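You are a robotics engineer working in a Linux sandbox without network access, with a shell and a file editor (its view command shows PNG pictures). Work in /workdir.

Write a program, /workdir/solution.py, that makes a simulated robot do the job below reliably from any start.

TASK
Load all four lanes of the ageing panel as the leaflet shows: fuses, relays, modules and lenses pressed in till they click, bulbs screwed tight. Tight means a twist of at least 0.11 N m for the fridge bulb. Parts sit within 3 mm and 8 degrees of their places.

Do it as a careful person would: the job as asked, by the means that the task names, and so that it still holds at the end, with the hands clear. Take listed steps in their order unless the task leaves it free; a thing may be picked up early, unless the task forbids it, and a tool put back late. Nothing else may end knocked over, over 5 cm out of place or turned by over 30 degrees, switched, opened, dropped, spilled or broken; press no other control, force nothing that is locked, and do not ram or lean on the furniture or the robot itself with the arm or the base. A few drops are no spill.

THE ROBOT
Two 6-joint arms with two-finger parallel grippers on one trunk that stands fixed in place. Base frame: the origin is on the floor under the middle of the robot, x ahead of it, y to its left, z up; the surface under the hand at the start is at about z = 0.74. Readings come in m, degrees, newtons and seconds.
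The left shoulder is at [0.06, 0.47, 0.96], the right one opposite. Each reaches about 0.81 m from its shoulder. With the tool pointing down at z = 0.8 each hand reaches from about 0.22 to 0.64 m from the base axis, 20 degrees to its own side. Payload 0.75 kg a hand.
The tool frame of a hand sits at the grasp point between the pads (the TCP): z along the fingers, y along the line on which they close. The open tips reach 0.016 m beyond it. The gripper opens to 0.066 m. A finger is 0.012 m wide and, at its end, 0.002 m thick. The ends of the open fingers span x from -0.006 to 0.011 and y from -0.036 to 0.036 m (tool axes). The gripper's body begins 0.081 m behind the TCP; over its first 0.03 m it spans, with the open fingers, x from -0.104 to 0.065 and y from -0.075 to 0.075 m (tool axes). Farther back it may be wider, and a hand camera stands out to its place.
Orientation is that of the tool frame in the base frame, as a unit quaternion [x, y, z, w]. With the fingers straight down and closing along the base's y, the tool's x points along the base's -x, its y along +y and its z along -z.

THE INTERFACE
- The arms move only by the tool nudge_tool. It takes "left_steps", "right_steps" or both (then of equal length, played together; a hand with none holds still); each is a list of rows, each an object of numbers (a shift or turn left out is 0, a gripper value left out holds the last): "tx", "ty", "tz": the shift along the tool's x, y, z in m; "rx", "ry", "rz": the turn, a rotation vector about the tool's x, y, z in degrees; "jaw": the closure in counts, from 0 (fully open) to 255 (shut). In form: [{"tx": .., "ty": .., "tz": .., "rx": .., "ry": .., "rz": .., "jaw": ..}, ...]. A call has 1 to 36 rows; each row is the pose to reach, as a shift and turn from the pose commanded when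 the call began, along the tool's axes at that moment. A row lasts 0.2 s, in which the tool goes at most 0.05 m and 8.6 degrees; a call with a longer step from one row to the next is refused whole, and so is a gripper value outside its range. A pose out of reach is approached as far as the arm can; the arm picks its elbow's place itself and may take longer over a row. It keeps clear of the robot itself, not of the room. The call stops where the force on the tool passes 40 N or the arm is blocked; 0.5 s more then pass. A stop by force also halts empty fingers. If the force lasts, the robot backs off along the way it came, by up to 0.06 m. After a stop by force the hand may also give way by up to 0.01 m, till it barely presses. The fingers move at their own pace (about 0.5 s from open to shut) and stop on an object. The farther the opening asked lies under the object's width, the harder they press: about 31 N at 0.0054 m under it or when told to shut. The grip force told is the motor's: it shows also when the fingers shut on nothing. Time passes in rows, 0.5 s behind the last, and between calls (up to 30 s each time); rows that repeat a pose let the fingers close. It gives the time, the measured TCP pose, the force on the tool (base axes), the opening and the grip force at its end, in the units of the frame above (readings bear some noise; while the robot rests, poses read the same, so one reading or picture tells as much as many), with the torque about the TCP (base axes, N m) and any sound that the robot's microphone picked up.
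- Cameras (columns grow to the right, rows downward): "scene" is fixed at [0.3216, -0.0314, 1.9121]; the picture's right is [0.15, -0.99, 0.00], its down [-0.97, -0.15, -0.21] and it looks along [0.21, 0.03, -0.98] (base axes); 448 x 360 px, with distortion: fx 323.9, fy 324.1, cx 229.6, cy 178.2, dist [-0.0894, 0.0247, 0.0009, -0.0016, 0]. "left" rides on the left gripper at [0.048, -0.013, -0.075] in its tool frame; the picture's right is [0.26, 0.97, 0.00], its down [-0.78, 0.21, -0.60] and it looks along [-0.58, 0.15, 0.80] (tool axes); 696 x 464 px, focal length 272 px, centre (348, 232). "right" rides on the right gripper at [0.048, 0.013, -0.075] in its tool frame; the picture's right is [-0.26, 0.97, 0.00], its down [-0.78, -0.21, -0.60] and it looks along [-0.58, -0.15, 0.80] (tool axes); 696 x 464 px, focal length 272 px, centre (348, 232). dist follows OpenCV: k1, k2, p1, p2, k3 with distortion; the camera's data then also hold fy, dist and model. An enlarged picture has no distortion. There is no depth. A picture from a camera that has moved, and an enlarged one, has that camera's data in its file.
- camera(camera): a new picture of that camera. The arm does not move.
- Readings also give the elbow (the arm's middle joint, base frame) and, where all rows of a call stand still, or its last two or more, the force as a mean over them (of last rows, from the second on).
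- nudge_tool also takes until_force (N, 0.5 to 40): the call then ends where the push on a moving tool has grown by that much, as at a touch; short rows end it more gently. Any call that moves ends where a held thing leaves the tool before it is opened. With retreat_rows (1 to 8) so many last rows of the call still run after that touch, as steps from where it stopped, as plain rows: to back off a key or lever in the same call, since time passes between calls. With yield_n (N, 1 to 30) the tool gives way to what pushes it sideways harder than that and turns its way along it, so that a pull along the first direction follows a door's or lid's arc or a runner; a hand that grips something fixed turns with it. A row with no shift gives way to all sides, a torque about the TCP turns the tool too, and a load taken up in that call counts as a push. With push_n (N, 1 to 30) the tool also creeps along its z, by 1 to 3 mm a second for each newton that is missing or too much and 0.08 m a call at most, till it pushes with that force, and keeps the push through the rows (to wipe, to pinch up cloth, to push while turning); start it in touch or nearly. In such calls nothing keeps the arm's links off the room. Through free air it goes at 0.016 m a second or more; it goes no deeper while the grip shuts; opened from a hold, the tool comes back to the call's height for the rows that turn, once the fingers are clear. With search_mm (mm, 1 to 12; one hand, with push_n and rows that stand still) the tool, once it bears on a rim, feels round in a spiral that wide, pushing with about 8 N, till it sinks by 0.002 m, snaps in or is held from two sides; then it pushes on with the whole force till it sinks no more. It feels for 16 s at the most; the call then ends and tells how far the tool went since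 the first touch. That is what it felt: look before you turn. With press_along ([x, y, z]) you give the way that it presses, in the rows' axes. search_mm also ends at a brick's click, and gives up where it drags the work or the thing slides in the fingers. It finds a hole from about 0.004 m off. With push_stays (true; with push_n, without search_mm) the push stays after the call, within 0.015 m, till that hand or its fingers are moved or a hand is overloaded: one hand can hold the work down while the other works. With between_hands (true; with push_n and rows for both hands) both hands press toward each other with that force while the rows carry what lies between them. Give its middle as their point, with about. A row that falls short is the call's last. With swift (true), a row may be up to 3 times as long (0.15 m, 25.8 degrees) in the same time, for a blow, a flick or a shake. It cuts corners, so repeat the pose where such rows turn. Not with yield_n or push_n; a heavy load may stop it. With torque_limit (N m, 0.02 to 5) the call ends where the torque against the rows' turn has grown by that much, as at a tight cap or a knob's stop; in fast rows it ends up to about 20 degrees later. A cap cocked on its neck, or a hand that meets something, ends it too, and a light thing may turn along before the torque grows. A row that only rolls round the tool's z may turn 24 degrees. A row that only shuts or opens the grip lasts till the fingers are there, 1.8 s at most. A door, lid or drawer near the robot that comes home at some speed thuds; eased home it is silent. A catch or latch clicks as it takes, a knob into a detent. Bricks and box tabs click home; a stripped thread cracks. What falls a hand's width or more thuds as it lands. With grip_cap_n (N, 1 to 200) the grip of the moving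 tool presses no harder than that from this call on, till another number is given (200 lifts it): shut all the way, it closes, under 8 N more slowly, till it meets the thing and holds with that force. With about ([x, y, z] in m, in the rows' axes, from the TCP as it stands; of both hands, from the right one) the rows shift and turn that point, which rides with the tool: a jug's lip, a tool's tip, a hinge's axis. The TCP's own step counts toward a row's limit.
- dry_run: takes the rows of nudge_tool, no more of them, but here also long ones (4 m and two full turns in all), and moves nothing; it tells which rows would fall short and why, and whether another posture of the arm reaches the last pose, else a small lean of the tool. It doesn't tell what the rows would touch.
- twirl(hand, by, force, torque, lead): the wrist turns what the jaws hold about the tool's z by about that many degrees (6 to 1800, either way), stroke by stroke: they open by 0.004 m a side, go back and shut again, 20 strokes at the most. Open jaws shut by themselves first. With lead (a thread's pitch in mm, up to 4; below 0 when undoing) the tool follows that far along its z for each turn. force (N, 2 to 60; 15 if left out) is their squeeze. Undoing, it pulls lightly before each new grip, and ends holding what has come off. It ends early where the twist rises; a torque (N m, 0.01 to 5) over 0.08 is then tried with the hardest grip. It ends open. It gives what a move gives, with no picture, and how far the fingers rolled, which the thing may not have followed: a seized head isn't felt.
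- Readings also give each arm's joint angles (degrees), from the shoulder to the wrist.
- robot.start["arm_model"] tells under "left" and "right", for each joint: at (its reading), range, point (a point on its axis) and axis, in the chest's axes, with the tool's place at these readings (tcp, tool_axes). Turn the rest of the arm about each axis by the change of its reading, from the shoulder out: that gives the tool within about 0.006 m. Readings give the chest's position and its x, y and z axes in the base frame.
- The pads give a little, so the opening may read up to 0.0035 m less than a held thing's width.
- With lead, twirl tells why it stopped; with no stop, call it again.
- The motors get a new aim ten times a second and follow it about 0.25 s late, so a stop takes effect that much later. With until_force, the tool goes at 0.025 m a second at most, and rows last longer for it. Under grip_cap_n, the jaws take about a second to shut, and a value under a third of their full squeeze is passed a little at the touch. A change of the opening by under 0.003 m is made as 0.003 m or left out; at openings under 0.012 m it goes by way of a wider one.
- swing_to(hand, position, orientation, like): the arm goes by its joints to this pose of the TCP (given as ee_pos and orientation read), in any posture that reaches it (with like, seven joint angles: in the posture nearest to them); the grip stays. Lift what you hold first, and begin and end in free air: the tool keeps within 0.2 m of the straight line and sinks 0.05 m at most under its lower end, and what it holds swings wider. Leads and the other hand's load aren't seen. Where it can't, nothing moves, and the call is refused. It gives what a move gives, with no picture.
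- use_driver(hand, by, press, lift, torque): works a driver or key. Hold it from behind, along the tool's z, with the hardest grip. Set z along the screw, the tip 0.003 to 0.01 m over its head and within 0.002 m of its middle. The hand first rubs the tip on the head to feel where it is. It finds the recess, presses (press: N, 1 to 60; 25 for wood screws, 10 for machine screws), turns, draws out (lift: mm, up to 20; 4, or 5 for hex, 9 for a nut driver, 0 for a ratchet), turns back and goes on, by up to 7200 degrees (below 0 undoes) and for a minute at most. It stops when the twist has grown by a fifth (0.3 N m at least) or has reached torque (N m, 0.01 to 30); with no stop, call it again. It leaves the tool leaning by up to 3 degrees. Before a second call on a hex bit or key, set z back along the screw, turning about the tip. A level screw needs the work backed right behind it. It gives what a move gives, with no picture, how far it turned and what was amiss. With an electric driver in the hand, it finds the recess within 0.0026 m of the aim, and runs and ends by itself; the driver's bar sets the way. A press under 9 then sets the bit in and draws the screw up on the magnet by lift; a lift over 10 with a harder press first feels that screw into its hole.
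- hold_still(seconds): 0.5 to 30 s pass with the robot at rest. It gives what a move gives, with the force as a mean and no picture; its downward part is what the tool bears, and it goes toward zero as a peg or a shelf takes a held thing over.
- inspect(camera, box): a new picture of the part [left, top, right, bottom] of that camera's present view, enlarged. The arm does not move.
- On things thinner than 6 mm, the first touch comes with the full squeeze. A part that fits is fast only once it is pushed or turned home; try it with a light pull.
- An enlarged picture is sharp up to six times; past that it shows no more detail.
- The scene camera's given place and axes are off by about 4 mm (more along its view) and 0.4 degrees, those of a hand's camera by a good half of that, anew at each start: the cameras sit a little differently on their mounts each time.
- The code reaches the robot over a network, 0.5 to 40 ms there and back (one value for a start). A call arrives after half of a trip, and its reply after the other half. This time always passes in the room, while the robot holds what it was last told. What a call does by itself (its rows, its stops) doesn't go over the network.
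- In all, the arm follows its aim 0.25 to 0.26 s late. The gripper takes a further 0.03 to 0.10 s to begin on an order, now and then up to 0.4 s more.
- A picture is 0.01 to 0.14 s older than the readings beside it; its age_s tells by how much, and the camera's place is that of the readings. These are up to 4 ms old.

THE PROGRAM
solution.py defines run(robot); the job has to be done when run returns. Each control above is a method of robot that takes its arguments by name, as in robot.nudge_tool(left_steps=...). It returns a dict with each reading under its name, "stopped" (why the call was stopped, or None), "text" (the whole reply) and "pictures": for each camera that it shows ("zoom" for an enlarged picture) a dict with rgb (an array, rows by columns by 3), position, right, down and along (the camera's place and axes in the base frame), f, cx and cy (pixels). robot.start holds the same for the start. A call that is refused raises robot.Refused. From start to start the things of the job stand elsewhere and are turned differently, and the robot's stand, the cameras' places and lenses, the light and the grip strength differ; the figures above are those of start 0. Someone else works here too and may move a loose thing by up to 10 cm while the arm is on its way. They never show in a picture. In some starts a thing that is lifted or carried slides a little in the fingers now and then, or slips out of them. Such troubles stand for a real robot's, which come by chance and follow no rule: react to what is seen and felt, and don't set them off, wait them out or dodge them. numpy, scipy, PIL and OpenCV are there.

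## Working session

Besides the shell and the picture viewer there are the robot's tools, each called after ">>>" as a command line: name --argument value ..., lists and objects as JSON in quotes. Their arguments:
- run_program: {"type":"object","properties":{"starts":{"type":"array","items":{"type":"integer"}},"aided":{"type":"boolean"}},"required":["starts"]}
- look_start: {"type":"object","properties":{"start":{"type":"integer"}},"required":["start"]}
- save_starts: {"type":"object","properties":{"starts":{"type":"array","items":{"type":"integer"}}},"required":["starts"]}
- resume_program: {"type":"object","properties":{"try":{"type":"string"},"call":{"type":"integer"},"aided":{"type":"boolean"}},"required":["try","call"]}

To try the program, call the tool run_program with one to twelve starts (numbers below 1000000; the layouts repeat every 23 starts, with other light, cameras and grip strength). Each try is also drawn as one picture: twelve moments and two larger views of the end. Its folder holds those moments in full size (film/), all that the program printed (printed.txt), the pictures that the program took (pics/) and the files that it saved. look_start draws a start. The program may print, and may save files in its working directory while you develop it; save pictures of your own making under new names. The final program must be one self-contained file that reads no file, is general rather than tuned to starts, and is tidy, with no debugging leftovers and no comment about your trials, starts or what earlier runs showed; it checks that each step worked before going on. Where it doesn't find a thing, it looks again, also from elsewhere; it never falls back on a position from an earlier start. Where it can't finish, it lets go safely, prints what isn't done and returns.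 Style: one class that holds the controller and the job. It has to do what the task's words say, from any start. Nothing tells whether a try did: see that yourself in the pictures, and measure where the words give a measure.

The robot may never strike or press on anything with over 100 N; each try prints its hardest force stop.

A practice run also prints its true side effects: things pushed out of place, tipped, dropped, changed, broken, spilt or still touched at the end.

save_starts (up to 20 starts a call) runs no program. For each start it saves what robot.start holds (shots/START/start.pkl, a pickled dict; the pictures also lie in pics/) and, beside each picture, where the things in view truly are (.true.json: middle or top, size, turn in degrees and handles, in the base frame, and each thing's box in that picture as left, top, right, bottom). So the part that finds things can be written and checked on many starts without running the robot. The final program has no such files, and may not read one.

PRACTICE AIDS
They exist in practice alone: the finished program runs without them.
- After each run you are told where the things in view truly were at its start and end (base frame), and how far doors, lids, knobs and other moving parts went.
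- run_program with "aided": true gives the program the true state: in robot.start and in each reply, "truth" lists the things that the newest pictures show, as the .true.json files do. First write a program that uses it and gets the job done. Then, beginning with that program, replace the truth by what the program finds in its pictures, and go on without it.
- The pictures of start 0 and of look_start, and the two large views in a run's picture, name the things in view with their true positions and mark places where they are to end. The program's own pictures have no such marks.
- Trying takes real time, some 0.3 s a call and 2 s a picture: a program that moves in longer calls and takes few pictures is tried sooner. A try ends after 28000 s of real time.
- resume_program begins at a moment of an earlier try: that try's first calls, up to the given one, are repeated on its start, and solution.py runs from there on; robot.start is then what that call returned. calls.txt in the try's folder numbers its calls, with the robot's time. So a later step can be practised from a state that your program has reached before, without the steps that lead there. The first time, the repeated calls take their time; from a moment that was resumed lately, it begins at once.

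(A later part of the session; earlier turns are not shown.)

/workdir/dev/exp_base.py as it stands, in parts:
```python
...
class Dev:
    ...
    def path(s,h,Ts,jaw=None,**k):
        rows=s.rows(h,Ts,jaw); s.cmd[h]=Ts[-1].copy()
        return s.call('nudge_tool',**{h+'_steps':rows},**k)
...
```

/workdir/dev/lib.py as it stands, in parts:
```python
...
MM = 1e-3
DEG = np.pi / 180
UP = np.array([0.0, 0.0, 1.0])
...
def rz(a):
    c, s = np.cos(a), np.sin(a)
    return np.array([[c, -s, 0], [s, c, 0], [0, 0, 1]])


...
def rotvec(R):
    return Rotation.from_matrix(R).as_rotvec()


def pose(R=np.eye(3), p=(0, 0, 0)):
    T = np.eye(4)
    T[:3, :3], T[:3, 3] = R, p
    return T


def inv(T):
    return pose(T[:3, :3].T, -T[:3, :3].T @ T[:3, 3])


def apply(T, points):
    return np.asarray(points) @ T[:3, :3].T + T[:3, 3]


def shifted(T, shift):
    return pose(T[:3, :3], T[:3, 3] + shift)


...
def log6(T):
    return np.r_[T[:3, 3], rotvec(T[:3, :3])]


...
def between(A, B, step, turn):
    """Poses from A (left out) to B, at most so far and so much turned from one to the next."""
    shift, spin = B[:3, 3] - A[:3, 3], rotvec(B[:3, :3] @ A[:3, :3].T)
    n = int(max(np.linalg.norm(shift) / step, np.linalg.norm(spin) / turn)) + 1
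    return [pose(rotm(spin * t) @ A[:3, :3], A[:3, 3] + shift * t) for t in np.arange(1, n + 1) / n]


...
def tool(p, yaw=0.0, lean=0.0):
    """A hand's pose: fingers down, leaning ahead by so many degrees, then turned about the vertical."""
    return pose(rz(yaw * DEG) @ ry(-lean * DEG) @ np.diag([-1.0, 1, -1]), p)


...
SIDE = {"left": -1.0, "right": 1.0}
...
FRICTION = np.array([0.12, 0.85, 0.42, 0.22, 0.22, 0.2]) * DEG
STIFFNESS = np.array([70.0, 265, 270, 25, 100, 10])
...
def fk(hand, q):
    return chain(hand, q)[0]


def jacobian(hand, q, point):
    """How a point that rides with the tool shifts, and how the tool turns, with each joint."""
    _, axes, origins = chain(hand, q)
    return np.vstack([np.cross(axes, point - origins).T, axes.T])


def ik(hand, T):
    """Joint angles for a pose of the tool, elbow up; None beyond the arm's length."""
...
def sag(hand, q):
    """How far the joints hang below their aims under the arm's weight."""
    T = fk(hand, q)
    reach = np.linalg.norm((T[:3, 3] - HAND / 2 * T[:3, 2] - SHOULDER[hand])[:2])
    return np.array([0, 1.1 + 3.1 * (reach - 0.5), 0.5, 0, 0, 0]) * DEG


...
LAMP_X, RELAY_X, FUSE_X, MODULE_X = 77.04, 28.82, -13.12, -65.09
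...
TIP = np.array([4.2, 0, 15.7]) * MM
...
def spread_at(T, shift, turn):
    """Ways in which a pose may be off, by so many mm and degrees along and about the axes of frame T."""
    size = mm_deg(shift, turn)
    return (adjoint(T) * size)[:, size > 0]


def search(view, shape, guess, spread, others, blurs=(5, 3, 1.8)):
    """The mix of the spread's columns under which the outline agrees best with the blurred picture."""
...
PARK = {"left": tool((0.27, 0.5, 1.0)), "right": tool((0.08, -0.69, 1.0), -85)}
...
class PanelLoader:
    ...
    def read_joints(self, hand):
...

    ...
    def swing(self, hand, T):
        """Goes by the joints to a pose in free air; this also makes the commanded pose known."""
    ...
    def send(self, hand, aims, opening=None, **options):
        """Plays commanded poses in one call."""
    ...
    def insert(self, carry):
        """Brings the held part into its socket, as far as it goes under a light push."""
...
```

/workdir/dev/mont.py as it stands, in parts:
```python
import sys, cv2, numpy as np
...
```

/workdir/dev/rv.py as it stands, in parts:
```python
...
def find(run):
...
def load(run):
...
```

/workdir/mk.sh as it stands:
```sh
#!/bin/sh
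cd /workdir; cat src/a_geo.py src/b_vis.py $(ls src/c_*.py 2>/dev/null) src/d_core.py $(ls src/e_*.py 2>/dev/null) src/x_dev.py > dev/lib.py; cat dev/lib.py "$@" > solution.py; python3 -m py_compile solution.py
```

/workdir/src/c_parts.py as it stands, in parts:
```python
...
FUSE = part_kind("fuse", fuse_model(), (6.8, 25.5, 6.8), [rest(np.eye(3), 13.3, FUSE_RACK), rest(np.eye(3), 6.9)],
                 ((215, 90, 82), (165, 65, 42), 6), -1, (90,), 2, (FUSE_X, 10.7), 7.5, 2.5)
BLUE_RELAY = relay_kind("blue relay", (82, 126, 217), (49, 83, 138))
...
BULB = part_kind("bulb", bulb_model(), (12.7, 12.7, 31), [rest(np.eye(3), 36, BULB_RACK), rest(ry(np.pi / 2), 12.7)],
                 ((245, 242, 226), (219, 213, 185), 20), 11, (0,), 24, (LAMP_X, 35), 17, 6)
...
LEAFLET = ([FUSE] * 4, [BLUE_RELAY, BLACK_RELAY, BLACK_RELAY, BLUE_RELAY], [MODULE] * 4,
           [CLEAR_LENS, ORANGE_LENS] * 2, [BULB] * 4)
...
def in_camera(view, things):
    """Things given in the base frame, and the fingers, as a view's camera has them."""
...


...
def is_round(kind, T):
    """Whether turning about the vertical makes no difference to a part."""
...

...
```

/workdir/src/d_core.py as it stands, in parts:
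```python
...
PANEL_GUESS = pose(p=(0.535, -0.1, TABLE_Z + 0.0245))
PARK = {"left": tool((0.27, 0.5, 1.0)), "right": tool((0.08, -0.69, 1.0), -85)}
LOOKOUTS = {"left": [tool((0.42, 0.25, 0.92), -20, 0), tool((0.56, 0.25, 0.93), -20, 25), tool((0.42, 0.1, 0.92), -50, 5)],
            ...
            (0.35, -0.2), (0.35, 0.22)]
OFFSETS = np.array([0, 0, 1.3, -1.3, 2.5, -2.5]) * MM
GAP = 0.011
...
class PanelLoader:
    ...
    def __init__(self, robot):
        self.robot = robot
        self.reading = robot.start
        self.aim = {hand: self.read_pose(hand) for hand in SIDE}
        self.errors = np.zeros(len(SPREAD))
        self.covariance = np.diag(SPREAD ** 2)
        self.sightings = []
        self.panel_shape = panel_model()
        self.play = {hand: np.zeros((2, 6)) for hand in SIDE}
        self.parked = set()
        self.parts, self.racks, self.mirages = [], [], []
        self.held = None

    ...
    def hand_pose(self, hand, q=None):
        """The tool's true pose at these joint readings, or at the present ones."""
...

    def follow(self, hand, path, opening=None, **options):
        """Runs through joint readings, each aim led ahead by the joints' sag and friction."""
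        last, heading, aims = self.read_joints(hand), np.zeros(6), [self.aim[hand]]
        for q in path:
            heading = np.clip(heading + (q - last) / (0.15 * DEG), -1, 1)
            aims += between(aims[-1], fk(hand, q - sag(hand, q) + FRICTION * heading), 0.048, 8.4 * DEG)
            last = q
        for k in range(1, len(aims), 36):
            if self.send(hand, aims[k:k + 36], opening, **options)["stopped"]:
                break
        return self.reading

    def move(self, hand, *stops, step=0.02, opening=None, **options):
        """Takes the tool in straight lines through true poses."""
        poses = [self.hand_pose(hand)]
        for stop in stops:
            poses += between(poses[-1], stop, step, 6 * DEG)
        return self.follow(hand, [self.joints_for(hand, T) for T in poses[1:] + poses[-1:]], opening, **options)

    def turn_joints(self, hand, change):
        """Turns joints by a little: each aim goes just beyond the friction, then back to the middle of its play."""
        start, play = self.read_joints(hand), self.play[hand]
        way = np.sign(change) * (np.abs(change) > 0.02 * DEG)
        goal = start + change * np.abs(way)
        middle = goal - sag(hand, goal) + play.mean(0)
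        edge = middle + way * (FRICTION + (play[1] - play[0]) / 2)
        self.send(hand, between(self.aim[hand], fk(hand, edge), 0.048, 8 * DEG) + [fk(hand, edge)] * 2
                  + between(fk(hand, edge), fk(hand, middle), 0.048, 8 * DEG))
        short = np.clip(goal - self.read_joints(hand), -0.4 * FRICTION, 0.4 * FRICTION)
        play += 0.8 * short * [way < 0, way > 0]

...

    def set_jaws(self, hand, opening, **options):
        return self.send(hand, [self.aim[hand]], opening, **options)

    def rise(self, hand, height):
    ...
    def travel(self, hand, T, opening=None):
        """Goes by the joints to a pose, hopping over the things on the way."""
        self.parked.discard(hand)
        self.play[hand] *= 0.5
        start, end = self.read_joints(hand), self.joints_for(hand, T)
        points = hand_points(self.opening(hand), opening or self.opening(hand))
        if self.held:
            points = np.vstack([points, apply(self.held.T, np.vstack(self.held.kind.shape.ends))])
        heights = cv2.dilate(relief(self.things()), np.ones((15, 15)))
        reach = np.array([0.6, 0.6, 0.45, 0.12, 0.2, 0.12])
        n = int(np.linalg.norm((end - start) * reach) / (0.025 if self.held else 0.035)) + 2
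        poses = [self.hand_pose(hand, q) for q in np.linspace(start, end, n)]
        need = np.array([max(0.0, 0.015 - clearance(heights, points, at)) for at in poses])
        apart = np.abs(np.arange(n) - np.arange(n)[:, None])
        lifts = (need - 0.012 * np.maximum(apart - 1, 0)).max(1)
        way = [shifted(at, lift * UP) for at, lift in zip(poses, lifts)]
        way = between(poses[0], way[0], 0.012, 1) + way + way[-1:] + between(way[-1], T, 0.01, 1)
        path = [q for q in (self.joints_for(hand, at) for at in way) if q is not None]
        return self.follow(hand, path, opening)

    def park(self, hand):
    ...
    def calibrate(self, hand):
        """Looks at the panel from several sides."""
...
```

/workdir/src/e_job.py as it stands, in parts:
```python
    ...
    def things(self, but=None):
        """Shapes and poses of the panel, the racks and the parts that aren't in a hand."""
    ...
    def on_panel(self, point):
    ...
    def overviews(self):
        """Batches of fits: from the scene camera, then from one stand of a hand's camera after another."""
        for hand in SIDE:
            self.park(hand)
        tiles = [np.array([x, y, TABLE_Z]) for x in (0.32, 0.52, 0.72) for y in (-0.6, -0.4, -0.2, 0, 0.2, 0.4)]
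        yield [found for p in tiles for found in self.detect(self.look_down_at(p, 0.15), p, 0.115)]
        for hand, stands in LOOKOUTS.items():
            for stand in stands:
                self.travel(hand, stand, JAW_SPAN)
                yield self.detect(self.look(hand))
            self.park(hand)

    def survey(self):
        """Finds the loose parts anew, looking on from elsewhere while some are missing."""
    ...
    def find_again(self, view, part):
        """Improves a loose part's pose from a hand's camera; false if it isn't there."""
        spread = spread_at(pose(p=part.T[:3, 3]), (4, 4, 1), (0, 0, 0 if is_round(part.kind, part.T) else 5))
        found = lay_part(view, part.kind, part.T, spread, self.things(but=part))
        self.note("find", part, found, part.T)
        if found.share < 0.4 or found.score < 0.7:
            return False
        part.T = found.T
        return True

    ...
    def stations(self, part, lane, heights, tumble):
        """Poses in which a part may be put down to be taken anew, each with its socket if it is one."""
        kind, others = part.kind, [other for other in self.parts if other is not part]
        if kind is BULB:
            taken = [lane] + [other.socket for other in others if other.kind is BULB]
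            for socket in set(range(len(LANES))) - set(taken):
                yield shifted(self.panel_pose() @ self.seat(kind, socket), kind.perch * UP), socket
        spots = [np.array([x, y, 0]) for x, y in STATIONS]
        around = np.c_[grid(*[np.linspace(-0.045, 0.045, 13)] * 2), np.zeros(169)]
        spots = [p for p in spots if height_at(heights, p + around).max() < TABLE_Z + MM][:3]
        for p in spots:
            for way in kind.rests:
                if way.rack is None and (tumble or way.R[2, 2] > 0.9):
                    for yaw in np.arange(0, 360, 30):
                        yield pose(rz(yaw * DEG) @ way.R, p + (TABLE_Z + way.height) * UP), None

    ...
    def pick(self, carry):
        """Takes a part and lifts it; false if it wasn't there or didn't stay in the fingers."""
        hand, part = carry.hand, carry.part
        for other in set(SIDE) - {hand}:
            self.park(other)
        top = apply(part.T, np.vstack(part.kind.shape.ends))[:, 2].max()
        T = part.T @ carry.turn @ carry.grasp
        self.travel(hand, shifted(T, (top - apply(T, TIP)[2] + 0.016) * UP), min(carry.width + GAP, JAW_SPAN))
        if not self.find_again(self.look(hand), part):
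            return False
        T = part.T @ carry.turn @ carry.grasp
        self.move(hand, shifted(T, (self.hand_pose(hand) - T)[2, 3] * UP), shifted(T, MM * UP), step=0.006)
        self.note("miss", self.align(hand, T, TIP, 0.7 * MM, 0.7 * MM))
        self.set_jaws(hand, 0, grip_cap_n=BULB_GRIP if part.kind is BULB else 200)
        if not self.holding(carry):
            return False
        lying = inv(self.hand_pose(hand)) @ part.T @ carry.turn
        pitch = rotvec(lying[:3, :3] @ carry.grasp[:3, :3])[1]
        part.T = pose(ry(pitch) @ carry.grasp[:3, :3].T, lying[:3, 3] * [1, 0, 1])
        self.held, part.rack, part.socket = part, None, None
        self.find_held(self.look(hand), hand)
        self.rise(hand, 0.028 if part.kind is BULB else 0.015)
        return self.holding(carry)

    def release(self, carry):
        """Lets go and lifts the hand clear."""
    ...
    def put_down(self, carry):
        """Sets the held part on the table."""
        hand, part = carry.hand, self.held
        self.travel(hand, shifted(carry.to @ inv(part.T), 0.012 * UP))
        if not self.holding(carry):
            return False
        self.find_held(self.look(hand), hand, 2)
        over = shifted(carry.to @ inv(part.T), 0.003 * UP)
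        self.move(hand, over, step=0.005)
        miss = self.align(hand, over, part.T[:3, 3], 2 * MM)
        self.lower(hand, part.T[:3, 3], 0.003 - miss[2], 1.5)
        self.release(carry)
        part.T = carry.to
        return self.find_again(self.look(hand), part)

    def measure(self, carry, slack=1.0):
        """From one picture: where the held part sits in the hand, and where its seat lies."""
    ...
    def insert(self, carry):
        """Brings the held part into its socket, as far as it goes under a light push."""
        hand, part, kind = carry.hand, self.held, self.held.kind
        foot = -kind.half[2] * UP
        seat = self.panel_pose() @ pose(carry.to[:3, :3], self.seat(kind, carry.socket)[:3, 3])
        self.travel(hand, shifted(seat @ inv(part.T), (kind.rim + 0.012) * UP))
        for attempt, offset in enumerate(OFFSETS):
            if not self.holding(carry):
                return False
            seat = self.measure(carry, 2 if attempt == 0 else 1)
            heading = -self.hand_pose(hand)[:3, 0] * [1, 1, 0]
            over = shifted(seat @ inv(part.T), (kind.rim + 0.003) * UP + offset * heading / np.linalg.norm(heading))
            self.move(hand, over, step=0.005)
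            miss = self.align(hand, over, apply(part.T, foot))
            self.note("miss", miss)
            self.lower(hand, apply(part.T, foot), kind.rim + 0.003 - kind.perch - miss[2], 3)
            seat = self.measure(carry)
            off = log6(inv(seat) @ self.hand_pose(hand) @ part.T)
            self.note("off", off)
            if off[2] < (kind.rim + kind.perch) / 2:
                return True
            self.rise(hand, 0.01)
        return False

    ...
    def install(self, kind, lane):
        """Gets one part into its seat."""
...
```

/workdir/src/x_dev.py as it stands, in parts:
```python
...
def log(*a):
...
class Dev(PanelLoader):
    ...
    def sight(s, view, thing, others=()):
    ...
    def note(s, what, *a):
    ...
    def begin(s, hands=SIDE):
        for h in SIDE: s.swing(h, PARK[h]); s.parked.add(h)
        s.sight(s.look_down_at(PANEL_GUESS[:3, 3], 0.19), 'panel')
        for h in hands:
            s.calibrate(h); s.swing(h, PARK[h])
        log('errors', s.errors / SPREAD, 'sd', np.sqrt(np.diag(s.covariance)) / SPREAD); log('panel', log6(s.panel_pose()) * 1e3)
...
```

```bash
cd /workdir; cat > /tmp/m.py <<'E'
import sys; sys.path.insert(0,'/workdir/dev')
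from rv import *
D=pickle.load(open(find('last')+'/D.pkl','rb')); base=None
for h,tag,qs,q,r in D:
    if tag=='uni' and (base is None or hb!=h): base=qs[-1]-np.array([1,1,1,1,-1,1])*FRICTION; hb=h; p0=np.array(r[h+'_ee_pos']); print(h,(base/DEG).round(),(sag(h,base)/DEG).round(2))
    if h=='right' and tag[0]=='j' and tag[1] in '03': continue
    print('%-8s'%tag,' '.join('%5.2f'%x for x in (q-base-sag(h,base))/DEG),'|',' '.join('%5.1f'%x for x in (r[h+'_ee_pos']-p0)*1e3))
E
python3 /tmp/m.py
```

```text
left [ 37.  56.  48.  33.  57. -67.] [0.   1.45 0.5  0.   0.   0.  ]
uni       0.01 -0.39  0.49  0.10 -0.38 -0.17 |   0.0   0.0   0.0
uni       0.03 -0.26  0.08 -0.22 -0.10  0.23 |   0.5   0.0   0.5
uni      -0.15  0.10 -0.63 -0.01  0.39  0.10 |   1.9   0.2   0.8
uni      -0.09 -0.13  0.10  0.06  0.22  0.21 |  -0.2   0.9  -0.9
uni      -0.28  0.16 -0.80 -0.07  0.64  0.10 |   2.6   1.3   0.9
creep    -0.26  0.15 -0.68 -0.03  0.55  0.04 |   2.4   1.3   0.4
creep    -0.25  0.25 -0.77 -0.12  0.63  0.20 |   2.3   1.4  -0.3
creep    -0.27  0.24 -0.49  0.10  0.45 -0.03 |   1.8   1.5  -1.5
uni+c    -0.02 -0.07  0.23 -0.18 -0.15  0.06 |   0.2   0.9  -2.5
uni+c     0.03 -0.23  0.11 -0.08  0.08 -0.14 |  -0.4   0.0   0.0
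uni+c     0.16  0.11 -0.06 -0.20 -0.21  0.09 |  -0.4  -1.1  -2.7
creep     0.16  0.11 -0.07 -0.20 -0.20  0.10 |  -0.4  -1.1  -2.6
creep     0.15  0.09 -0.09 -0.21 -0.16  0.11 |  -0.3  -1.0  -2.3
reset     0.14  0.07 -0.32 -0.40  0.06  0.14 |   0.1  -0.9  -1.1
j0 +0.6   0.11  0.18 -0.57 -0.38  0.36  0.14 |   0.0  -0.8  -1.0
j0 +0.9   0.10  0.15 -0.48 -0.36  0.32  0.10 |  -0.1  -0.7  -1.1
j0 +1.2   0.10  0.12 -0.41 -0.33  0.26  0.14 |  -0.1  -0.7  -1.1
j0 +1.5   0.11  0.05 -0.11 -0.34  0.14  0.14 |  -0.7  -0.2  -2.2
j0 +2.0   0.11 -0.05  0.10 -0.25 -0.06  0.02 |  -0.7  -0.2  -2.1
reset    -0.08  0.23 -0.55 -0.36  0.24  0.49 |   1.7   0.6  -1.5
j0 -0.6  -0.07  0.15 -0.61 -0.32  0.33  0.20 |   1.6   0.3  -0.3
j0 -0.9  -0.06  0.12 -0.56 -0.31  0.32  0.19 |   1.5   0.3  -0.2
j0 -1.2  -0.06  0.12 -0.56 -0.31  0.32  0.19 |   1.5   0.3  -0.2
j0 -1.5  -0.06  0.22 -0.61 -0.34  0.37  0.21 |   1.3   0.4  -1.2
j0 -2.0  -0.09  0.23 -0.59 -0.33  0.37  0.16 |   1.5   0.7  -1.3
reset     0.07 -0.38  0.38 -0.07 -0.07 -0.01 |  -0.8   0.0   0.2
j1 +0.6   0.05 -0.38  0.20 -0.09  0.09 -0.01 |  -0.6  -0.1   1.1
j1 +0.9   0.03 -0.26 -0.28 -0.32  0.44  0.01 |   0.1  -0.1   2.1
j1 +1.2   0.05 -0.30  0.16 -0.17 -0.33 -0.10 |   0.8  -0.4   0.7
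j1 +1.5   0.05  0.36 -0.29 -0.30  0.21 -0.12 |  -0.4   0.3  -4.5
j1 +2.0  -0.00  0.38  0.22 -0.28 -0.10  0.03 |  -0.8   1.6  -7.6
reset     0.03  0.30 -0.12 -0.13 -0.02  0.04 |  -0.2   0.1  -4.5
j1 -0.6   0.05  0.24 -0.33 -0.13  0.15 -0.08 |  -0.1  -0.5  -2.6
j1 -0.9   0.06  0.13 -0.12 -0.26 -0.07  0.24 |   0.2  -0.1  -2.7
j1 -1.2   0.02 -0.10 -0.00 -0.12 -0.10 -0.10 |   0.5  -0.1  -0.7
j1 -1.5  -0.00 -0.21 -0.06 -0.14 -0.02 -0.13 |   0.8  -0.1   0.8
j1 -2.0   0.05 -0.60  0.14  0.05 -0.26 -0.36 |   1.0  -1.2   4.5
reset    -0.03 -0.35  0.29 -0.06  0.02 -0.07 |  -0.1   0.7   0.3
j2 +0.6  -0.02 -0.26 -0.29 -0.43  0.25  0.30 |   1.3   0.3   2.2
j2 +0.9  -0.02 -0.24 -0.56 -0.43  0.65  0.30 |   0.9   0.1   3.4
j2 +1.2  -0.02 -0.35 -0.18 -0.47  0.40  0.10 |   0.6   0.7   2.3
j2 +1.5  -0.02 -0.29 -0.02 -0.23  0.48  0.04 |  -0.5   0.8   1.0
j2 +2.0  -0.01 -0.23  0.41 -0.20  0.24 -0.07 |  -1.5   1.5  -2.2
reset    -0.01  0.24  0.23 -0.21 -0.22  0.07 |  -0.2   1.2  -5.9
j2 -0.6  -0.02  0.21  0.25 -0.16 -0.32  0.01 |   0.1   1.1  -5.6
j2 -0.9  -0.02  0.13  0.21 -0.25 -0.31 -0.08 |   0.5   1.1  -4.6
j2 -1.2   0.02  0.08 -0.11 -0.28  0.02  0.15 |   0.3   0.3  -2.3
j2 -1.5   0.03  0.08 -0.76 -0.12  0.02 -0.08 |   2.2  -1.8   2.0
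j2 -2.0  -0.02  0.18 -0.56  0.05  0.08 -0.44 |   1.4  -1.0  -0.2
reset     0.07 -0.28  0.11 -0.23  0.07 -0.02 |  -0.4  -0.1   0.4
j3 +0.6   0.04 -0.22 -0.03 -0.13  0.19 -0.04 |  -0.3  -0.2   0.6
j3 +0.9   0.04 -0.23 -0.03 -0.13  0.20 -0.04 |  -0.3  -0.2   0.7
j3 +1.2   0.04 -0.20 -0.12 -0.15  0.25  0.01 |  -0.2  -0.3   0.9
j3 +1.5   0.07 -0.10 -0.32 -0.20  0.31  0.10 |  -0.1  -0.7   0.9
j3 +2.0   0.10 -0.20 -0.15 -0.25  0.09  0.07 |   0.0  -0.8   1.0
reset     0.02 -0.38  0.50 -0.21 -0.14  0.13 |  -0.5   0.9  -0.7
j3 -0.6   0.01 -0.27  0.25 -0.27  0.02  0.14 |  -0.2   0.8  -0.6
j3 -0.9   0.01 -0.39  0.53 -0.15 -0.25  0.05 |  -0.2   0.8  -0.6
j3 -1.2  -0.00 -0.36  0.43 -0.17 -0.18  0.09 |   0.0   0.8  -0.4
j3 -1.5  -0.02 -0.23  0.13 -0.21  0.01  0.02 |   0.3   0.6  -0.2
j3 -2.0   0.02 -0.36  0.34 -0.30 -0.23  0.09 |   0.4   0.6   0.0
reset    -0.06 -0.31  0.67 -0.00 -0.30  0.02 |  -0.3   1.4  -2.1
j4 +0.6  -0.06 -0.36  0.74  0.06 -0.42 -0.05 |  -0.1   1.3  -1.9
j4 +0.9  -0.05 -0.31  0.11 -0.16  0.05 -0.18 |   0.6   0.7   0.8
j4 +1.2  -0.05 -0.37  0.35 -0.09 -0.10 -0.29 |   0.3   0.9   0.2
j4 +1.5  -0.05 -0.32  0.30 -0.31  0.06 -0.15 |   0.1   1.5  -0.5
j4 +2.0  -0.06 -0.29  0.23 -0.20  0.14 -0.17 |   0.0   1.3  -0.3
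reset    -0.01  0.20 -0.35 -0.12  0.04  0.17 |   0.9  -0.2  -2.0
j4 -0.6  -0.03  0.21 -0.26 -0.08 -0.03  0.10 |   0.9   0.0  -2.5
j4 -0.9  -0.01  0.18 -0.20 -0.08 -0.07  0.10 |   0.7  -0.1  -2.5
j4 -1.2   0.02  0.10 -0.02 -0.17 -0.21  0.10 |   0.6   0.1  -2.8
j4 -1.5   0.02  0.07  0.06 -0.15 -0.25  0.06 |   0.5   0.2  -2.9
j4 -2.0  -0.03  0.04 -0.15  0.03 -0.17 -0.07 |   1.2  -0.3  -1.0
right [ 39.  45.  64. -20.  51.  49.] [0.   1.33 0.5  0.   0.   0.  ]
uni      -0.12  0.06  0.06  0.37 -0.21 -0.25 |   0.0   0.0   0.0
uni      -0.02 -0.01  0.21  0.06 -0.24  0.13 |  -0.4   0.0   0.1
uni       0.10  0.26 -0.53  0.04  0.17  0.13 |   0.5   1.9   1.4
uni      -0.03  0.06  0.21  0.05 -0.30  0.15 |  -0.3   0.0  -0.5
uni       0.08 -0.40  0.69  0.10 -0.38  0.25 |  -2.0   0.3   1.4
creep     0.06 -0.34  0.63  0.24 -0.29  0.15 |  -2.2   0.3   1.0
creep     0.06 -0.24  0.56  0.23 -0.32  0.16 |  -2.0   0.4   0.4
creep     0.03 -0.20  0.66  0.33 -0.40 -0.01 |  -2.3   0.2  -0.6
uni+c     0.10 -0.09 -0.02 -0.11  0.12  0.36 |  -0.5   0.6   2.2
uni+c    -0.07 -0.10 -0.11 -0.03  0.16  0.13 |   0.6  -0.5   2.7
uni+c     0.02 -0.07  0.10  0.06 -0.21  0.27 |  -0.2   0.7   1.4
creep     0.02 -0.10  0.16  0.05 -0.23  0.28 |  -0.3   0.6   1.4
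creep     0.00 -0.14  0.20  0.08 -0.26  0.13 |  -0.3   0.5   1.6
reset    -0.07 -0.04 -0.03  0.10  0.26 -0.06 |  -0.2  -0.9   1.4
reset     0.01  0.02  0.23  0.18 -0.39 -0.10 |  -0.6   0.8  -0.2
reset    -0.06 -0.02 -0.29  0.12  0.52  0.10 |   0.1  -0.7   2.5
j1 +0.6  -0.04  0.05 -0.44  0.01  0.34  0.09 |   1.0   0.2   2.9
j1 +0.9  -0.07  0.10 -0.10  0.06  0.21  0.10 |   0.0  -0.8   0.4
j1 +1.2  -0.05  0.04  0.08 -0.09 -0.00  0.13 |   0.0  -0.8   0.3
j1 +1.5  -0.04  0.22  0.14  0.12 -0.10 -0.15 |  -0.8  -0.5  -2.0
j1 +2.0  -0.03  0.86  0.05  0.16  0.11 -0.12 |  -2.1  -1.5  -8.4
reset    -0.04 -0.12  0.69 -0.15 -0.28  0.63 |  -1.5  -1.8  -1.4
j1 -0.6  -0.06 -0.13  0.13  0.14 -0.24 -0.09 |   0.2   0.2   1.8
j1 -0.9  -0.05 -0.14  0.12  0.23 -0.13 -0.03 |  -0.2   0.2   1.8
j1 -1.2  -0.05 -0.14  0.10 -0.12 -0.13  0.39 |   0.5  -0.3   2.2
j1 -1.5  -0.03 -0.47  0.13 -0.07 -0.16  0.34 |   0.8   0.3   5.5
j1 -2.0  -0.01 -0.58  0.01  0.07  0.16  0.31 |   0.4   0.4   7.0
reset     0.00  0.00 -0.26  0.26  0.33 -0.34 |  -0.3   0.5   2.1
j2 +0.6   0.01  0.03 -0.28  0.26  0.33 -0.33 |  -0.3   0.6   2.0
j2 +0.9   0.02  0.01  0.12  0.26  0.04 -0.22 |  -1.3   0.2   0.0
j2 +1.2   0.05  0.00  0.22  0.11  0.07  0.01 |  -1.6  -0.2  -0.4
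j2 +1.5   0.04 -0.02  0.24  0.11  0.07  0.00 |  -1.6  -0.3  -0.3
j2 +2.0   0.03 -0.00  0.46  0.07  0.00  0.06 |  -2.2  -1.0  -1.7
reset    -0.15 -0.56  0.89 -0.15 -0.38  0.27 |  -0.7  -2.6   2.1
j2 -0.6  -0.09 -0.60  0.43 -0.06 -0.41 -0.02 |   0.7  -0.3   5.3
j2 -0.9  -0.11 -0.59  0.02  0.15 -0.13 -0.25 |   1.4   0.4   7.2
j2 -1.2  -0.10 -0.61  0.05 -0.10 -0.09  0.13 |   1.6  -0.1   7.4
j2 -1.5  -0.11 -0.57 -0.17  0.04  0.21  0.20 |   1.6  -0.1   7.9
j2 -2.0  -0.11 -0.52 -0.43 -0.02 -0.03  0.01 |   3.1   1.2   9.3
reset    -0.12 -0.30  0.42  0.02  0.10  0.22 |  -0.8  -2.1   1.6
reset     0.22  0.16 -0.43  0.01  0.36  0.23 |  -0.8   2.2   1.7
reset     0.13  0.13 -0.14  0.09 -0.00  0.08 |  -0.7   1.7   0.6
j4 +0.6   0.11  0.09 -0.07  0.18 -0.13  0.04 |  -0.7   1.8   0.6
j4 +0.9   0.11  0.06 -0.04  0.09 -0.05  0.08 |  -0.8   1.4   0.7
j4 +1.2   0.12  0.13 -0.04  0.03  0.12 -0.02 |  -1.2   0.8  -0.2
j4 +1.5   0.12  0.08  0.23 -0.02  0.08  0.05 |  -2.0   0.1  -1.2
j4 +2.0   0.09  0.05  0.27  0.09 -0.02 -0.02 |  -1.9   0.2  -1.1
reset    -0.15  0.05  0.10  0.37 -0.07 -0.19 |  -0.2  -0.8  -0.2
j4 -0.6  -0.13  0.04  0.05  0.27 -0.08 -0.13 |   0.1  -0.6   0.3
j4 -0.9  -0.17  0.07 -0.07  0.40 -0.09 -0.24 |   0.5  -0.3   0.6
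j4 -1.2  -0.18  0.07 -0.12  0.41 -0.05 -0.26 |   0.6  -0.3   0.8
j4 -1.5  -0.11 -0.04  0.12  0.11 -0.32  0.01 |   0.6  -0.2   1.0
j4 -2.0  -0.06 -0.03  0.04  0.11 -0.23  0.04 |   0.4   0.3   1.3
```

```bash
cd /workdir; cat > dev/e16.py <<'E'
def go(d):
    D=[]; h='right'
    for k in SIDE: d.swing(k,PARK[k])
    T=tool((0.60,-0.3,0.87),10,25)
    def absolute(q):
        aim=fk(h,q); d.reading=d.robot.swing_to(hand=h,position=aim[:3,3].tolist(),orientation=Rotation.from_matrix(aim[:3,:3]).as_quat().tolist(),like=(np.insert(q,2,0)/DEG).tolist()); d.aim[h]=aim
    for mode in ('swing','swing25','row1','row6','z3','z10','z25','zfine','roll'):
        d.swing(h,T); q=ik(h,d.aim[h]); out=[]; t0=d.reading['time']
        for i in range(16):
            q=q+np.array([0.25,0,0.5,0,0.3,0])*DEG*(2 if i==0 else 1); A=fk(h,q)
            if mode=='swing': absolute(q)
            elif mode=='swing25': absolute(q+np.array([0,-2,0,0,0,0])*DEG); absolute(q)
            elif mode=='row1': d.send(h,[A])
            elif mode=='row6': d.send(h,[A]*6)
            elif mode=='zfine': d.send(h,[shifted(d.aim[h],[0,0,z*MM]) for z in (2,4,6,8,10,8,6,4,2,0)]+[A])
            elif mode=='roll': d.send(h,[d.aim[h]@pose(rz(8*DEG)),d.aim[h],A])
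            else: d.send(h,[shifted(d.aim[h],[0,0,int(mode[1:])*MM]),d.aim[h],A])
            out.append((d.read_joints(h)-q-sag(h,q))/DEG)
        out=np.array(out)[2:]; D.append(out)
        print(mode,'%.1fs'%((d.reading['time']-t0)/16),'mean',out.mean(0).round(2),'sd',out.std(0).round(2),'waist',(out[:,0]*100).round().astype(int))
    pickle.dump(D,open('D.pkl','wb'))
E
./mk.sh dev/e16.py
```

```text
(no output)
```

>>> run_program --starts '[0]'

```text
start 0: the program ran to its end; ended at 208 s after 171 calls; force stops 0; side effects: none; picture: runs/024_start0/film.png
truly, at the start (base frame, m): banded fuse middle [0.544, 0.303, 0.753], turned 12.0 degrees; banded fuse middle [0.556, 0.247, 0.753], turned 12.0 degrees; banded fuse middle [0.567, 0.192, 0.753], turned 12.0 degrees; banded fuse middle [0.579, 0.133, 0.753], turned 12.0 degrees; blue relay middle [0.349, 0.263, 0.758], turned -117.0 degrees; black relay middle [0.361, 0.069, 0.758], turned -86.0 degrees; black relay middle [0.352, 0.02, 0.758], turned -123.0 degrees; blue relay middle [0.471, 0.199, 0.758], turned -109.0 degrees; chip module middle [0.446, -0.334, 0.746], turned -121.0 degrees; chip module middle [0.511, -0.371, 0.746], turned -100.0 degrees; chip module middle [0.393, -0.405, 0.746], turned -88.0 degrees; chip module middle [0.421, -0.515, 0.746], turned -80.0 degrees; clear lens middle [0.584, -0.338, 0.751], turned -86.0 degrees; orange lens middle [0.683, -0.37, 0.751], turned -106.0 degrees; clear lens middle [0.587, -0.444, 0.751], turned -91.0 degrees; orange lens middle [0.662, -0.528, 0.751], turned -76.0 degrees
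truly, at the end (base frame, m): banded fuse middle [0.544, 0.303, 0.753], turned 12.0 degrees; banded fuse middle [0.556, 0.247, 0.753], turned 12.0 degrees; banded fuse middle [0.567, 0.192, 0.753], turned 12.0 degrees; banded fuse middle [0.579, 0.133, 0.753], turned 12.0 degrees; blue relay middle [0.349, 0.263, 0.758], turned -117.0 degrees; black relay middle [0.361, 0.069, 0.758], turned -86.0 degrees; black relay middle [0.352, 0.02, 0.758], turned -123.0 degrees; blue relay middle [0.471, 0.199, 0.758], turned -109.0 degrees; chip module middle [0.446, -0.334, 0.746], turned -121.0 degrees; chip module middle [0.511, -0.371, 0.746], turned -100.0 degrees; chip module middle [0.393, -0.405, 0.746], turned -88.0 degrees; chip module middle [0.421, -0.515, 0.746], turned -80.0 degrees; clear lens middle [0.584, -0.338, 0.751], turned -86.0 degrees; orange lens middle [0.683, -0.37, 0.751], turned -106.0 degrees; clear lens middle [0.587, -0.444, 0.751], turned -91.0 degrees; orange lens middle [0.662, -0.528, 0.751], turned -76.0 degrees
swing 0.7s mean [-0.22 -0.59 -0.39  0.04 -0.18 -0.07] sd [0.07 0.1  0.11 0.16 0.18 0.17] waist [-28 -23 -24  -5 -15 -13 -17 -24 -25 -29 -21 -28 -27 -32]
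swing25 1.5s mean [-0.12 -0.85 -0.28 -0.01  0.02  0.13] sd [0.05 0.1  0.11 0.14 0.12 0.17] waist [-20 -13 -14  -5  -2 -17 -18 -10 -10 -12 -13 -13 -18  -3]
row1 0.8s mean [-0.24 -0.51 -0.41  0.23 -0.18 -0.2 ] sd [0.07 0.08 0.16 0.1  0.21 0.16] waist [-31 -21 -24 -16 -10 -18 -25 -32 -35 -30 -25 -19 -24 -26]
row6 1.7s mean [-0.17 -0.36 -0.37 -0.02 -0.08  0.02] sd [0.04 0.07 0.11 0.11 0.16 0.14] waist [-17 -14 -20 -19 -11 -13 -19 -20  -8 -17 -25 -19 -16 -18]
z3 1.1s mean [-0.16 -0.32 -0.36 -0.07 -0.08  0.06] sd [0.08 0.04 0.12 0.08 0.13 0.13] waist [-16  -9 -22 -16 -19  -9 -14 -20 -36 -22 -22  -7  -5  -9]
z10 1.1s mean [-0.18 -0.32 -0.43  0.02  0.03 -0.04] sd [0.09 0.04 0.18 0.17 0.14 0.23] waist [-14  -6 -25 -16  -7 -33 -28  -3 -25 -21 -16 -26 -25  -9]
z25 1.1s mean [-0.14 -0.67 -0.45  0.05  0.1   0.05] sd [0.11 0.09 0.21 0.21 0.14 0.3 ] waist [-23 -13   0 -27 -22 -21   7 -20   5 -15 -27 -13  -4 -27]
zfine 2.7s mean [-0.15 -0.58 -0.47 -0.04 -0.02  0.11] sd [0.08 0.05 0.17 0.1  0.13 0.14] waist [-27  -8 -16  -8 -14  -4 -15 -14 -16  -8 -31 -21  -6 -18]
roll 1.2s mean [-0.21 -0.48 -0.47  0.15 -0.03  0.02] sd [0.09 0.08 0.13 0.13 0.19 0.2 ] waist [-26  -8 -23 -27 -28 -29 -23 -34 -13  -8 -21 -20 -28  -5]
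```

```bash
cd /workdir; cat > /tmp/m.py <<'E'
import sys; sys.path.insert(0,'/workdir/dev')
from rv import *
D=pickle.load(open(find(23)+'/D.pkl','rb'))
E=np.array([np.delete(r[h+'_joint angles'],2)-q/DEG for h,tag,qs,q,r in D]); print(E.mean(0),E.std(0))
for h,tag,qs,q,r in D[:12]:
    F=np.r_[r[h+'_force'],r[h+'_moment']]; J=jacobian(h,q,fk(h,q)[:3,3])
    print(tag,r[h+'_joint angles'],(q/DEG).round(2),r[h+'_elbow'],'tau/K',(J.T@F/STIFFNESS/DEG).round(2),'lag',((q-qs[-1]-sag(h,q))/DEG).round(2))
X=np.array([np.r_[jacobian(h,q,fk(h,q)[:3,3]).T@np.r_[r[h+'_force'],r[h+'_moment']]/STIFFNESS/DEG,(q-qs[-1]-sag(h,q))/DEG] for h,tag,qs,q,r in D])
for j in range(6): print(j,np.polyfit(X[:,6+j],X[:,j],1),np.corrcoef(X[:,j],X[:,6+j])[0,1].round(2),X[:,j].std().round(2),X[:,6+j].std().round(2),np.abs(X[:,j]).max().round(2))
E
python3 /tmp/m.py
```

```text
[-0.002  0.006 -0.031  0.01   0.047 -0.051] [0.034 0.057 0.109 0.093 0.091 0.1  ]
uni [36.9, 56.8, 0.0, 48.5, 33.2, 56.5, -67.4] [ 36.9   56.82  48.54  33.35  56.43 -67.42] [0.2871, 0.2999, 1.0741] tau/K [-0.45 -0.28 -0.2   0.09 -0.16 -0.04] lag [-0.11 -1.23  0.07 -0.12 -0.16 -0.37]
uni [36.9, 57.0, 0.0, 48.1, 33.0, 56.8, -67.0] [ 36.92  56.94  48.13  33.03  56.71 -67.02] [0.2871, 0.2991, 1.0741] tau/K [-0.54 -0.3  -0.16 -0.03 -0.05 -0.1 ] lag [-0.09 -1.11 -0.34 -0.44  0.12  0.03]
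uni [36.7, 57.3, 0.0, 47.5, 33.3, 57.1, -67.3] [ 36.74  57.31  47.41  33.23  57.19 -67.15] [0.2879, 0.3, 1.0721] tau/K [-0.19 -0.28 -0.14  0.17  0.   -0.19] lag [-0.27 -0.74 -1.05 -0.23  0.61 -0.1 ]
uni [36.8, 57.0, 0.0, 48.2, 33.3, 57.0, -67.1] [ 36.8   57.07  48.14  33.31  57.03 -67.04] [0.2868, 0.3001, 1.0729] tau/K [1.   0.02 0.28 0.29 0.74 0.17] lag [-0.21 -0.97 -0.32 -0.16  0.44  0.01]
uni [36.6, 57.4, 0.0, 47.2, 33.1, 57.5, -67.2] [ 36.61  57.37  47.25  33.18  57.45 -67.15] [0.2889, 0.3, 1.0721] tau/K [ 0.04 -0.27 -0.18  0.32 -0.07 -0.09] lag [-0.4  -0.69 -1.22 -0.29  0.86 -0.1 ]
creep [36.6, 57.4, 0.0, 47.2, 33.2, 57.5, -67.2] [ 36.62  57.36  47.36  33.21  57.35 -67.21] [0.289, 0.3, 1.071] tau/K [-0.26 -0.29 -0.16  0.19 -0.03 -0.11] lag [-0.38 -0.69 -1.1  -0.25  0.77 -0.16]
creep [36.6, 57.4, 0.0, 47.3, 33.2, 57.5, -67.2] [ 36.63  57.45  47.27  33.13  57.43 -67.05] [0.289, 0.3, 1.071] tau/K [-0.01 -0.32 -0.16  0.21  0.02 -0.37] lag [-0.37 -0.6  -1.19 -0.34  0.85 -0.  ]
creep [36.6, 57.5, 0.0, 47.4, 33.2, 57.4, -67.2] [ 36.62  57.45  47.55  33.35  57.25 -67.28] [0.289, 0.3, 1.071] tau/K [-0.36 -0.18 -0.09 -0.19 -0.01 -0.48] lag [-0.39 -0.6  -0.91 -0.12  0.67 -0.23]
uni+c [36.9, 57.2, 0.0, 48.1, 32.9, 56.8, -67.0] [ 36.87  57.14  48.27  33.07  56.65 -67.19] [0.2878, 0.299, 1.0721] tau/K [-0.5   0.05 -0.16  0.07 -0.54  0.22] lag [-0.02 -0.06  0.23 -0.18 -0.15  0.06]
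uni+c [36.9, 56.9, 0.0, 48.2, 33.1, 56.9, -67.4] [ 36.92  56.98  48.16  33.17  56.88 -67.39] [0.2871, 0.2989, 1.0739] tau/K [ 0.81  0.22  0.31 -0.3   0.55 -0.2 ] lag [ 0.03 -0.22  0.11 -0.08  0.08 -0.14]
uni+c [37.0, 57.4, 0.0, 47.9, 33.0, 56.7, -67.2] [ 37.05  57.32  47.98  33.05  56.59 -67.16] [0.287, 0.2992, 1.072] tau/K [-0.41  0.07 -0.15 -0.02 -0.5   0.05] lag [ 0.16  0.12 -0.06 -0.2  -0.21  0.09]
creep [37.0, 57.4, 0.0, 47.9, 33.0, 56.7, -67.2] [ 37.05  57.31  47.98  33.05  56.6  -67.15] [0.287, 0.2992, 1.072] tau/K [-0.03 -0.04 -0.18  0.36 -0.42  0.  ] lag [ 0.16  0.11 -0.07 -0.2  -0.2   0.1 ]
0 [-0.212 -0.099] -0.06 0.39 0.1 1.03
1 [0.211 0.066] 0.4 0.18 0.34 0.45
2 [ 0.173 -0.008] 0.24 0.26 0.36 0.51
3 [ 0.23  -0.003] 0.13 0.33 0.19 1.02
4 [ 0.22  -0.091] 0.12 0.45 0.26 1.12
5 [ 0.292 -0.014] 0.26 0.2 0.18 0.48
```

```bash
cd /workdir; python3 - <<'E'
s=open('src/d_core.py').read()
s=s.replace("self.play = {hand: np.zeros((2, 6)) for hand in SIDE}","self.drift = {hand: np.zeros(6) for hand in SIDE}")
s=s.replace("        self.play[hand] *= 0.5\n","")
a=s.index('    def follow('); b=s.index('    def move(')
s=s[:a]+'''    def drive(self, hand, aims, opening=None, **options):
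        """Plays joint aims, given as the readings in the middle of the joints' friction."""
        poses = [self.aim[hand]]
        for q in aims:
            poses += between(poses[-1], fk(hand, q - sag(hand, q) - self.drift[hand]), 0.048, 8.4 * DEG)
        for k in range(1, len(poses), 36):
            if self.send(hand, poses[k:k + 36], opening, **options)["stopped"]:
                break
        return self.reading

    def lead(self, hand):
        """How far each joint's aim lies ahead of it."""
        q, aim = self.read_joints(hand), ik(hand, self.aim[hand])
        return np.zeros(6) if aim is None else aim + sag(hand, q) + self.drift[hand] - q

    def follow(self, hand, path, opening=None, **options):
        """Runs through joint readings, each aim led ahead by the joints' friction."""
        self.drift[hand] *= 0.5
        last, heading, aims = self.read_joints(hand), np.clip(self.lead(hand) / FRICTION, -1, 1), []
        for q in path:
            heading = np.clip(heading + (q - last) / (0.15 * DEG), -1, 1)
            aims.append(q + FRICTION * heading)
            last = q
        return self.drive(hand, aims, opening, **options)

'''+s[b:]
a=s.index('    def turn_joints('); b=s.index('    def set_jaws(')
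s=s[:a]+'''    def leads_for(self, hand, change):
        """Leads that take up the friction of the joints that are to turn; the others rest within theirs."""
        resting = np.clip(self.lead(hand), -0.7 * FRICTION, 0.7 * FRICTION) * [0, 1, 0, 0, 0, 0]
        return np.where(np.abs(change) > 0.03 * DEG, np.sign(change) * FRICTION, resting)

    def turn_joints(self, hand, change):
        """Turns joints by a little, and learns from the outcome how far their aims have drifted."""
        start = self.read_joints(hand)
        self.drive(hand, [start + change + self.leads_for(hand, change)] * 2)
        turned, lead = self.read_joints(hand) - start, self.lead(hand)
        due = np.where(np.abs(turned) > 0.35 * FRICTION, np.sign(turned) * FRICTION, np.clip(lead, -FRICTION, FRICTION))
        self.drift[hand] += np.clip(due - lead, -0.4 * DEG, 0.4 * DEG)

    def joint_change(self, hand, point, miss, limits):
        """A change of the joints that makes up for a miss of a point on the tool, by as few heavy ones as will do."""
        q = self.read_joints(hand)
        J = jacobian(hand, q, apply(fk(hand, q), point)) / limits[:, None]
        for joints in ([0, 3, 4, 5], [0, 1, 3, 4, 5], range(6)):
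            change, part = np.zeros(6), J[:, joints]
            change[joints] = np.linalg.solve(part.T @ part + np.eye(len(joints)) / (1.5 * DEG) ** 2,
                                             part.T @ (miss / limits))
            if np.abs(J @ change - miss / limits).max() < 0.7:
                break
        return change

    def align(self, hand, T, point, within, height, tries=8):
        """Brings a point that rides with the tool to its place; returns what is left of the miss."""
        limits = np.r_[within, within, height, 1.3 * DEG, 1.3 * DEG, within / 0.04]
        for attempt in range(tries + 1):
            now = self.hand_pose(hand)
            miss = np.r_[apply(T, point) - apply(now, point), rotvec(T[:3, :3] @ now[:3, :3].T)]
            self.note("al", miss)
            if attempt == tries or (np.abs(miss) < limits * (1 + 0.1 * attempt)).all():
                return miss
            self.turn_joints(hand, 0.8 * self.joint_change(hand, point, miss, limits))

    def lower(self, hand, point, free, depth, force):
        """Sinks a point on the tool straight through a free stretch, then on to a depth with a light push."""
        q = self.read_joints(hand)
        J = jacobian(hand, q, apply(fk(hand, q), point))
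        change, shoulder = np.zeros(6), np.eye(6)[1]
        change[[0, 1, 4]] = np.linalg.solve(J[:3, [0, 1, 4]], -free * UP)
        start = q + self.leads_for(hand, change)
        further = shoulder * ((free - depth) / J[2, 1] - J[2, 1] * force / STIFFNESS[1])
        return self.drive(hand, [start + change * t for t in (0, 0.5, 1)]
                          + [start + change + further * t for t in (0.3, 0.65, 1, 1)])

    def relax(self, hand):
        """Aims at the pose that the tool has, so that it presses on nothing."""
        self.drift[hand] *= 0.5
        self.drive(hand, [self.read_joints(hand)] * 2)

'''+s[b:]
s=s.replace('''PARK = {"left": tool((0.27, 0.5, 1.0)), "right": tool((0.08, -0.69, 1.0), -85)}''','''PARK = {"left": tool((0.3, 0.42, 0.93), -10), "right": tool((0.3, -0.42, 0.93), 10)}
ASIDE = {"left": tool((0.27, 0.5, 1.0)), "right": tool((0.08, -0.69, 1.0), -85)}''')
open('src/d_core.py','w').write(s)

s=open('src/e_job.py').read()
s=s.replace('''        for hand in SIDE:
            self.park(hand)
        tiles''','''        for hand in SIDE:
            self.travel(hand, ASIDE[hand])
            self.parked.add(hand)
        tiles''')
s=s.replace('''        spread = spread_at(pose(p=part.T[:3, 3]), (4, 4, 1), (0, 0, 0 if is_round(part.kind, part.T) else 5))
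''','''        tilt = 0
        if self.on_panel(part.T[:3, 3]):
            self.sight(view, "panel", in_camera(view, self.things()[1:]))
            tilt = 2
        spread = spread_at(pose(p=part.T[:3, 3]), (4, 4, 1.3), (tilt, tilt, 0 if is_round(part.kind, part.T) else 5))
''')
s=s.replace('''        if kind is BULB:
            taken = [lane] + [other.socket for other in others if other.kind is BULB]
''','''        if kind in (FUSE, BULB):
            taken = [lane] + [other.socket for other in others if other.kind is kind]
''')
s=s.replace("if way.rack is None and (tumble or way.R[2, 2] > 0.9):","if way.rack is None and (tumble or way.R[2, 2] > 0.9 and kind is not FUSE):")
s=s.replace('''shifted(T, MM * UP), step=0.006)
        self.note("miss", self.align(hand, T, TIP, 0.7 * MM, 0.7 * MM))''','''shifted(T, 2 * MM * UP), step=0.006)
        self.align(hand, T, TIP, 1.2 * MM, 0.8 * MM)''')
s=s.replace('''        over = shifted(carry.to @ inv(part.T), 0.003 * UP)
        self.move(hand, over, step=0.005)
        miss = self.align(hand, over, part.T[:3, 3], 2 * MM)
        self.lower(hand, part.T[:3, 3], 0.003 - miss[2], 1.5)
        self.release(carry)
        part.T = carry.to
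''','''        over = shifted(carry.to @ inv(part.T), 0.005 * UP)
        self.move(hand, over, step=0.005)
        height = 0.005 - self.align(hand, over, part.T[:3, 3], 4 * MM, 3 * MM)[2]
        self.lower(hand, part.T[:3, 3], height, height + MM, 1)
        self.release(carry)
        part.T = pose(carry.to[:3, :3], np.r_[part.T[:2, 3], carry.to[2, 3]])
''')
a=s.index("            self.move(hand, over, step=0.005)\n            miss = self.align(hand, over, apply"); b=s.index("            self.rise(hand, 0.01)")
s=s[:a]+'''            self.move(hand, shifted(over, MM * UP), step=0.005)
            height = 0.003 - self.align(hand, over, apply(part.T, foot), 0.45 * MM, 1.5 * MM)[2]
            self.lower(hand, apply(part.T, foot), height + MM, height + kind.rim - kind.perch, 2)
            off = inv(self.measure(carry)) @ self.hand_pose(hand) @ part.T
            self.note("off", log6(off))
            if off[2, 3] + np.abs(off[2, :2]) @ kind.half[:2] < (kind.rim + kind.perch) / 2:
                return True
'''+s[b:]
s=s.replace('''            if kind is BULB:
                return carry
''','''            if carry.socket != lane:
                self.release(carry)
                part.socket = carry.socket
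                continue
            if kind is BULB:
                return carry
''')
s=s.replace("self.travel(hand, shifted(seat @ inv(part.T), (kind.rim + 0.012) * UP))","self.travel(hand, shifted(seat @ inv(part.T), (kind.rim + 0.014) * UP))")
s=s.replace("self.rise(hand, 0.01)","self.rise(hand, 0.012)")
open('src/e_job.py','w').write(s)
s=open('src/c_parts.py').read()
s=s.replace("(FUSE_X, 10.7), 7.5, 2.5)","(FUSE_X, 10.7), 5.2, 2.5)")
open('src/c_parts.py','w').write(s)
s=open('src/d_core.py').read()
s=s.replace("OFFSETS = np.array([0, 0, 1.3, -1.3, 2.5, -2.5]) * MM","OFFSETS = np.array([0, -1.2, 1.2, 0, -2.2, 2.2]) * MM")
open('src/d_core.py','w').write(s)
s=open('src/x_dev.py').read()
s=s.replace("s.swing(h, PARK[h]); s.parked.add(h)","s.swing(h, ASIDE[h]); s.parked.add(h)").replace("s.calibrate(h); s.swing(h, PARK[h])","s.calibrate(h); s.swing(h, ASIDE[h])")
open('src/x_dev.py','w').write(s)
E
cat > dev/e14.py <<'E'
def go(d):
    d.begin(); d.survey(); log([(p.kind.name,p.T[:2,3].round(3).tolist()) for p in d.parts])
    for step in LEAFLET[:4]:
        for lane in (2,0):
            log('=====',step[lane].name,lane)
            if not d.install(step[lane],lane):
                print('failed',step[lane].name,lane)
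                if d.held: return
E
cat > dev/sum.sh <<'E'
#!/bin/sh
# condensed log of a run directory (default: the last)
R=${1:-$(ls -d /workdir/runs/* | tail -1)}
python3 - $R <<'P'
import sys,re
al=[];n=''
for l in open(sys.argv[1]+'/dev.txt').read().split('=====',1)[-1].split('\n'):
    l=re.sub(r' +',' ',l.strip()).replace('[ ','[')
    if l.startswith('#'):
        n=l.split()[0]
        m=re.search(r' w [\d.]+ [\d.]+ (.+)',l)
        if m: print(n,re.search(r't [\d.]+',l).group(),re.search(r'F [-\d ]+',l).group(),m.group(1).replace('; the commanded pose is now the measured one','').replace('tool went since the first touch','went')[:170])
        continue
    if l.startswith('al '): al.append(l[3:]); continue
    if al: print(n,'al',len(al)-1,al[0].split(']')[0][:20],'->',al[-1]); al=[]
    if l.startswith('sight') and 'None' not in l or l.startswith('held') and float(re.search(r'\d\.\d\d',l).group())>0.55 and max(abs(float(x)) for x in re.search(r'\[([^\]]*)\]',l).group(1).split())<1: continue
    print(n,re.sub(r' q \[[^\]]*\]','',l)[:170])
P
E
chmod +x dev/sum.sh; ./mk.sh dev/e14.py
```

```text
(no output)
```

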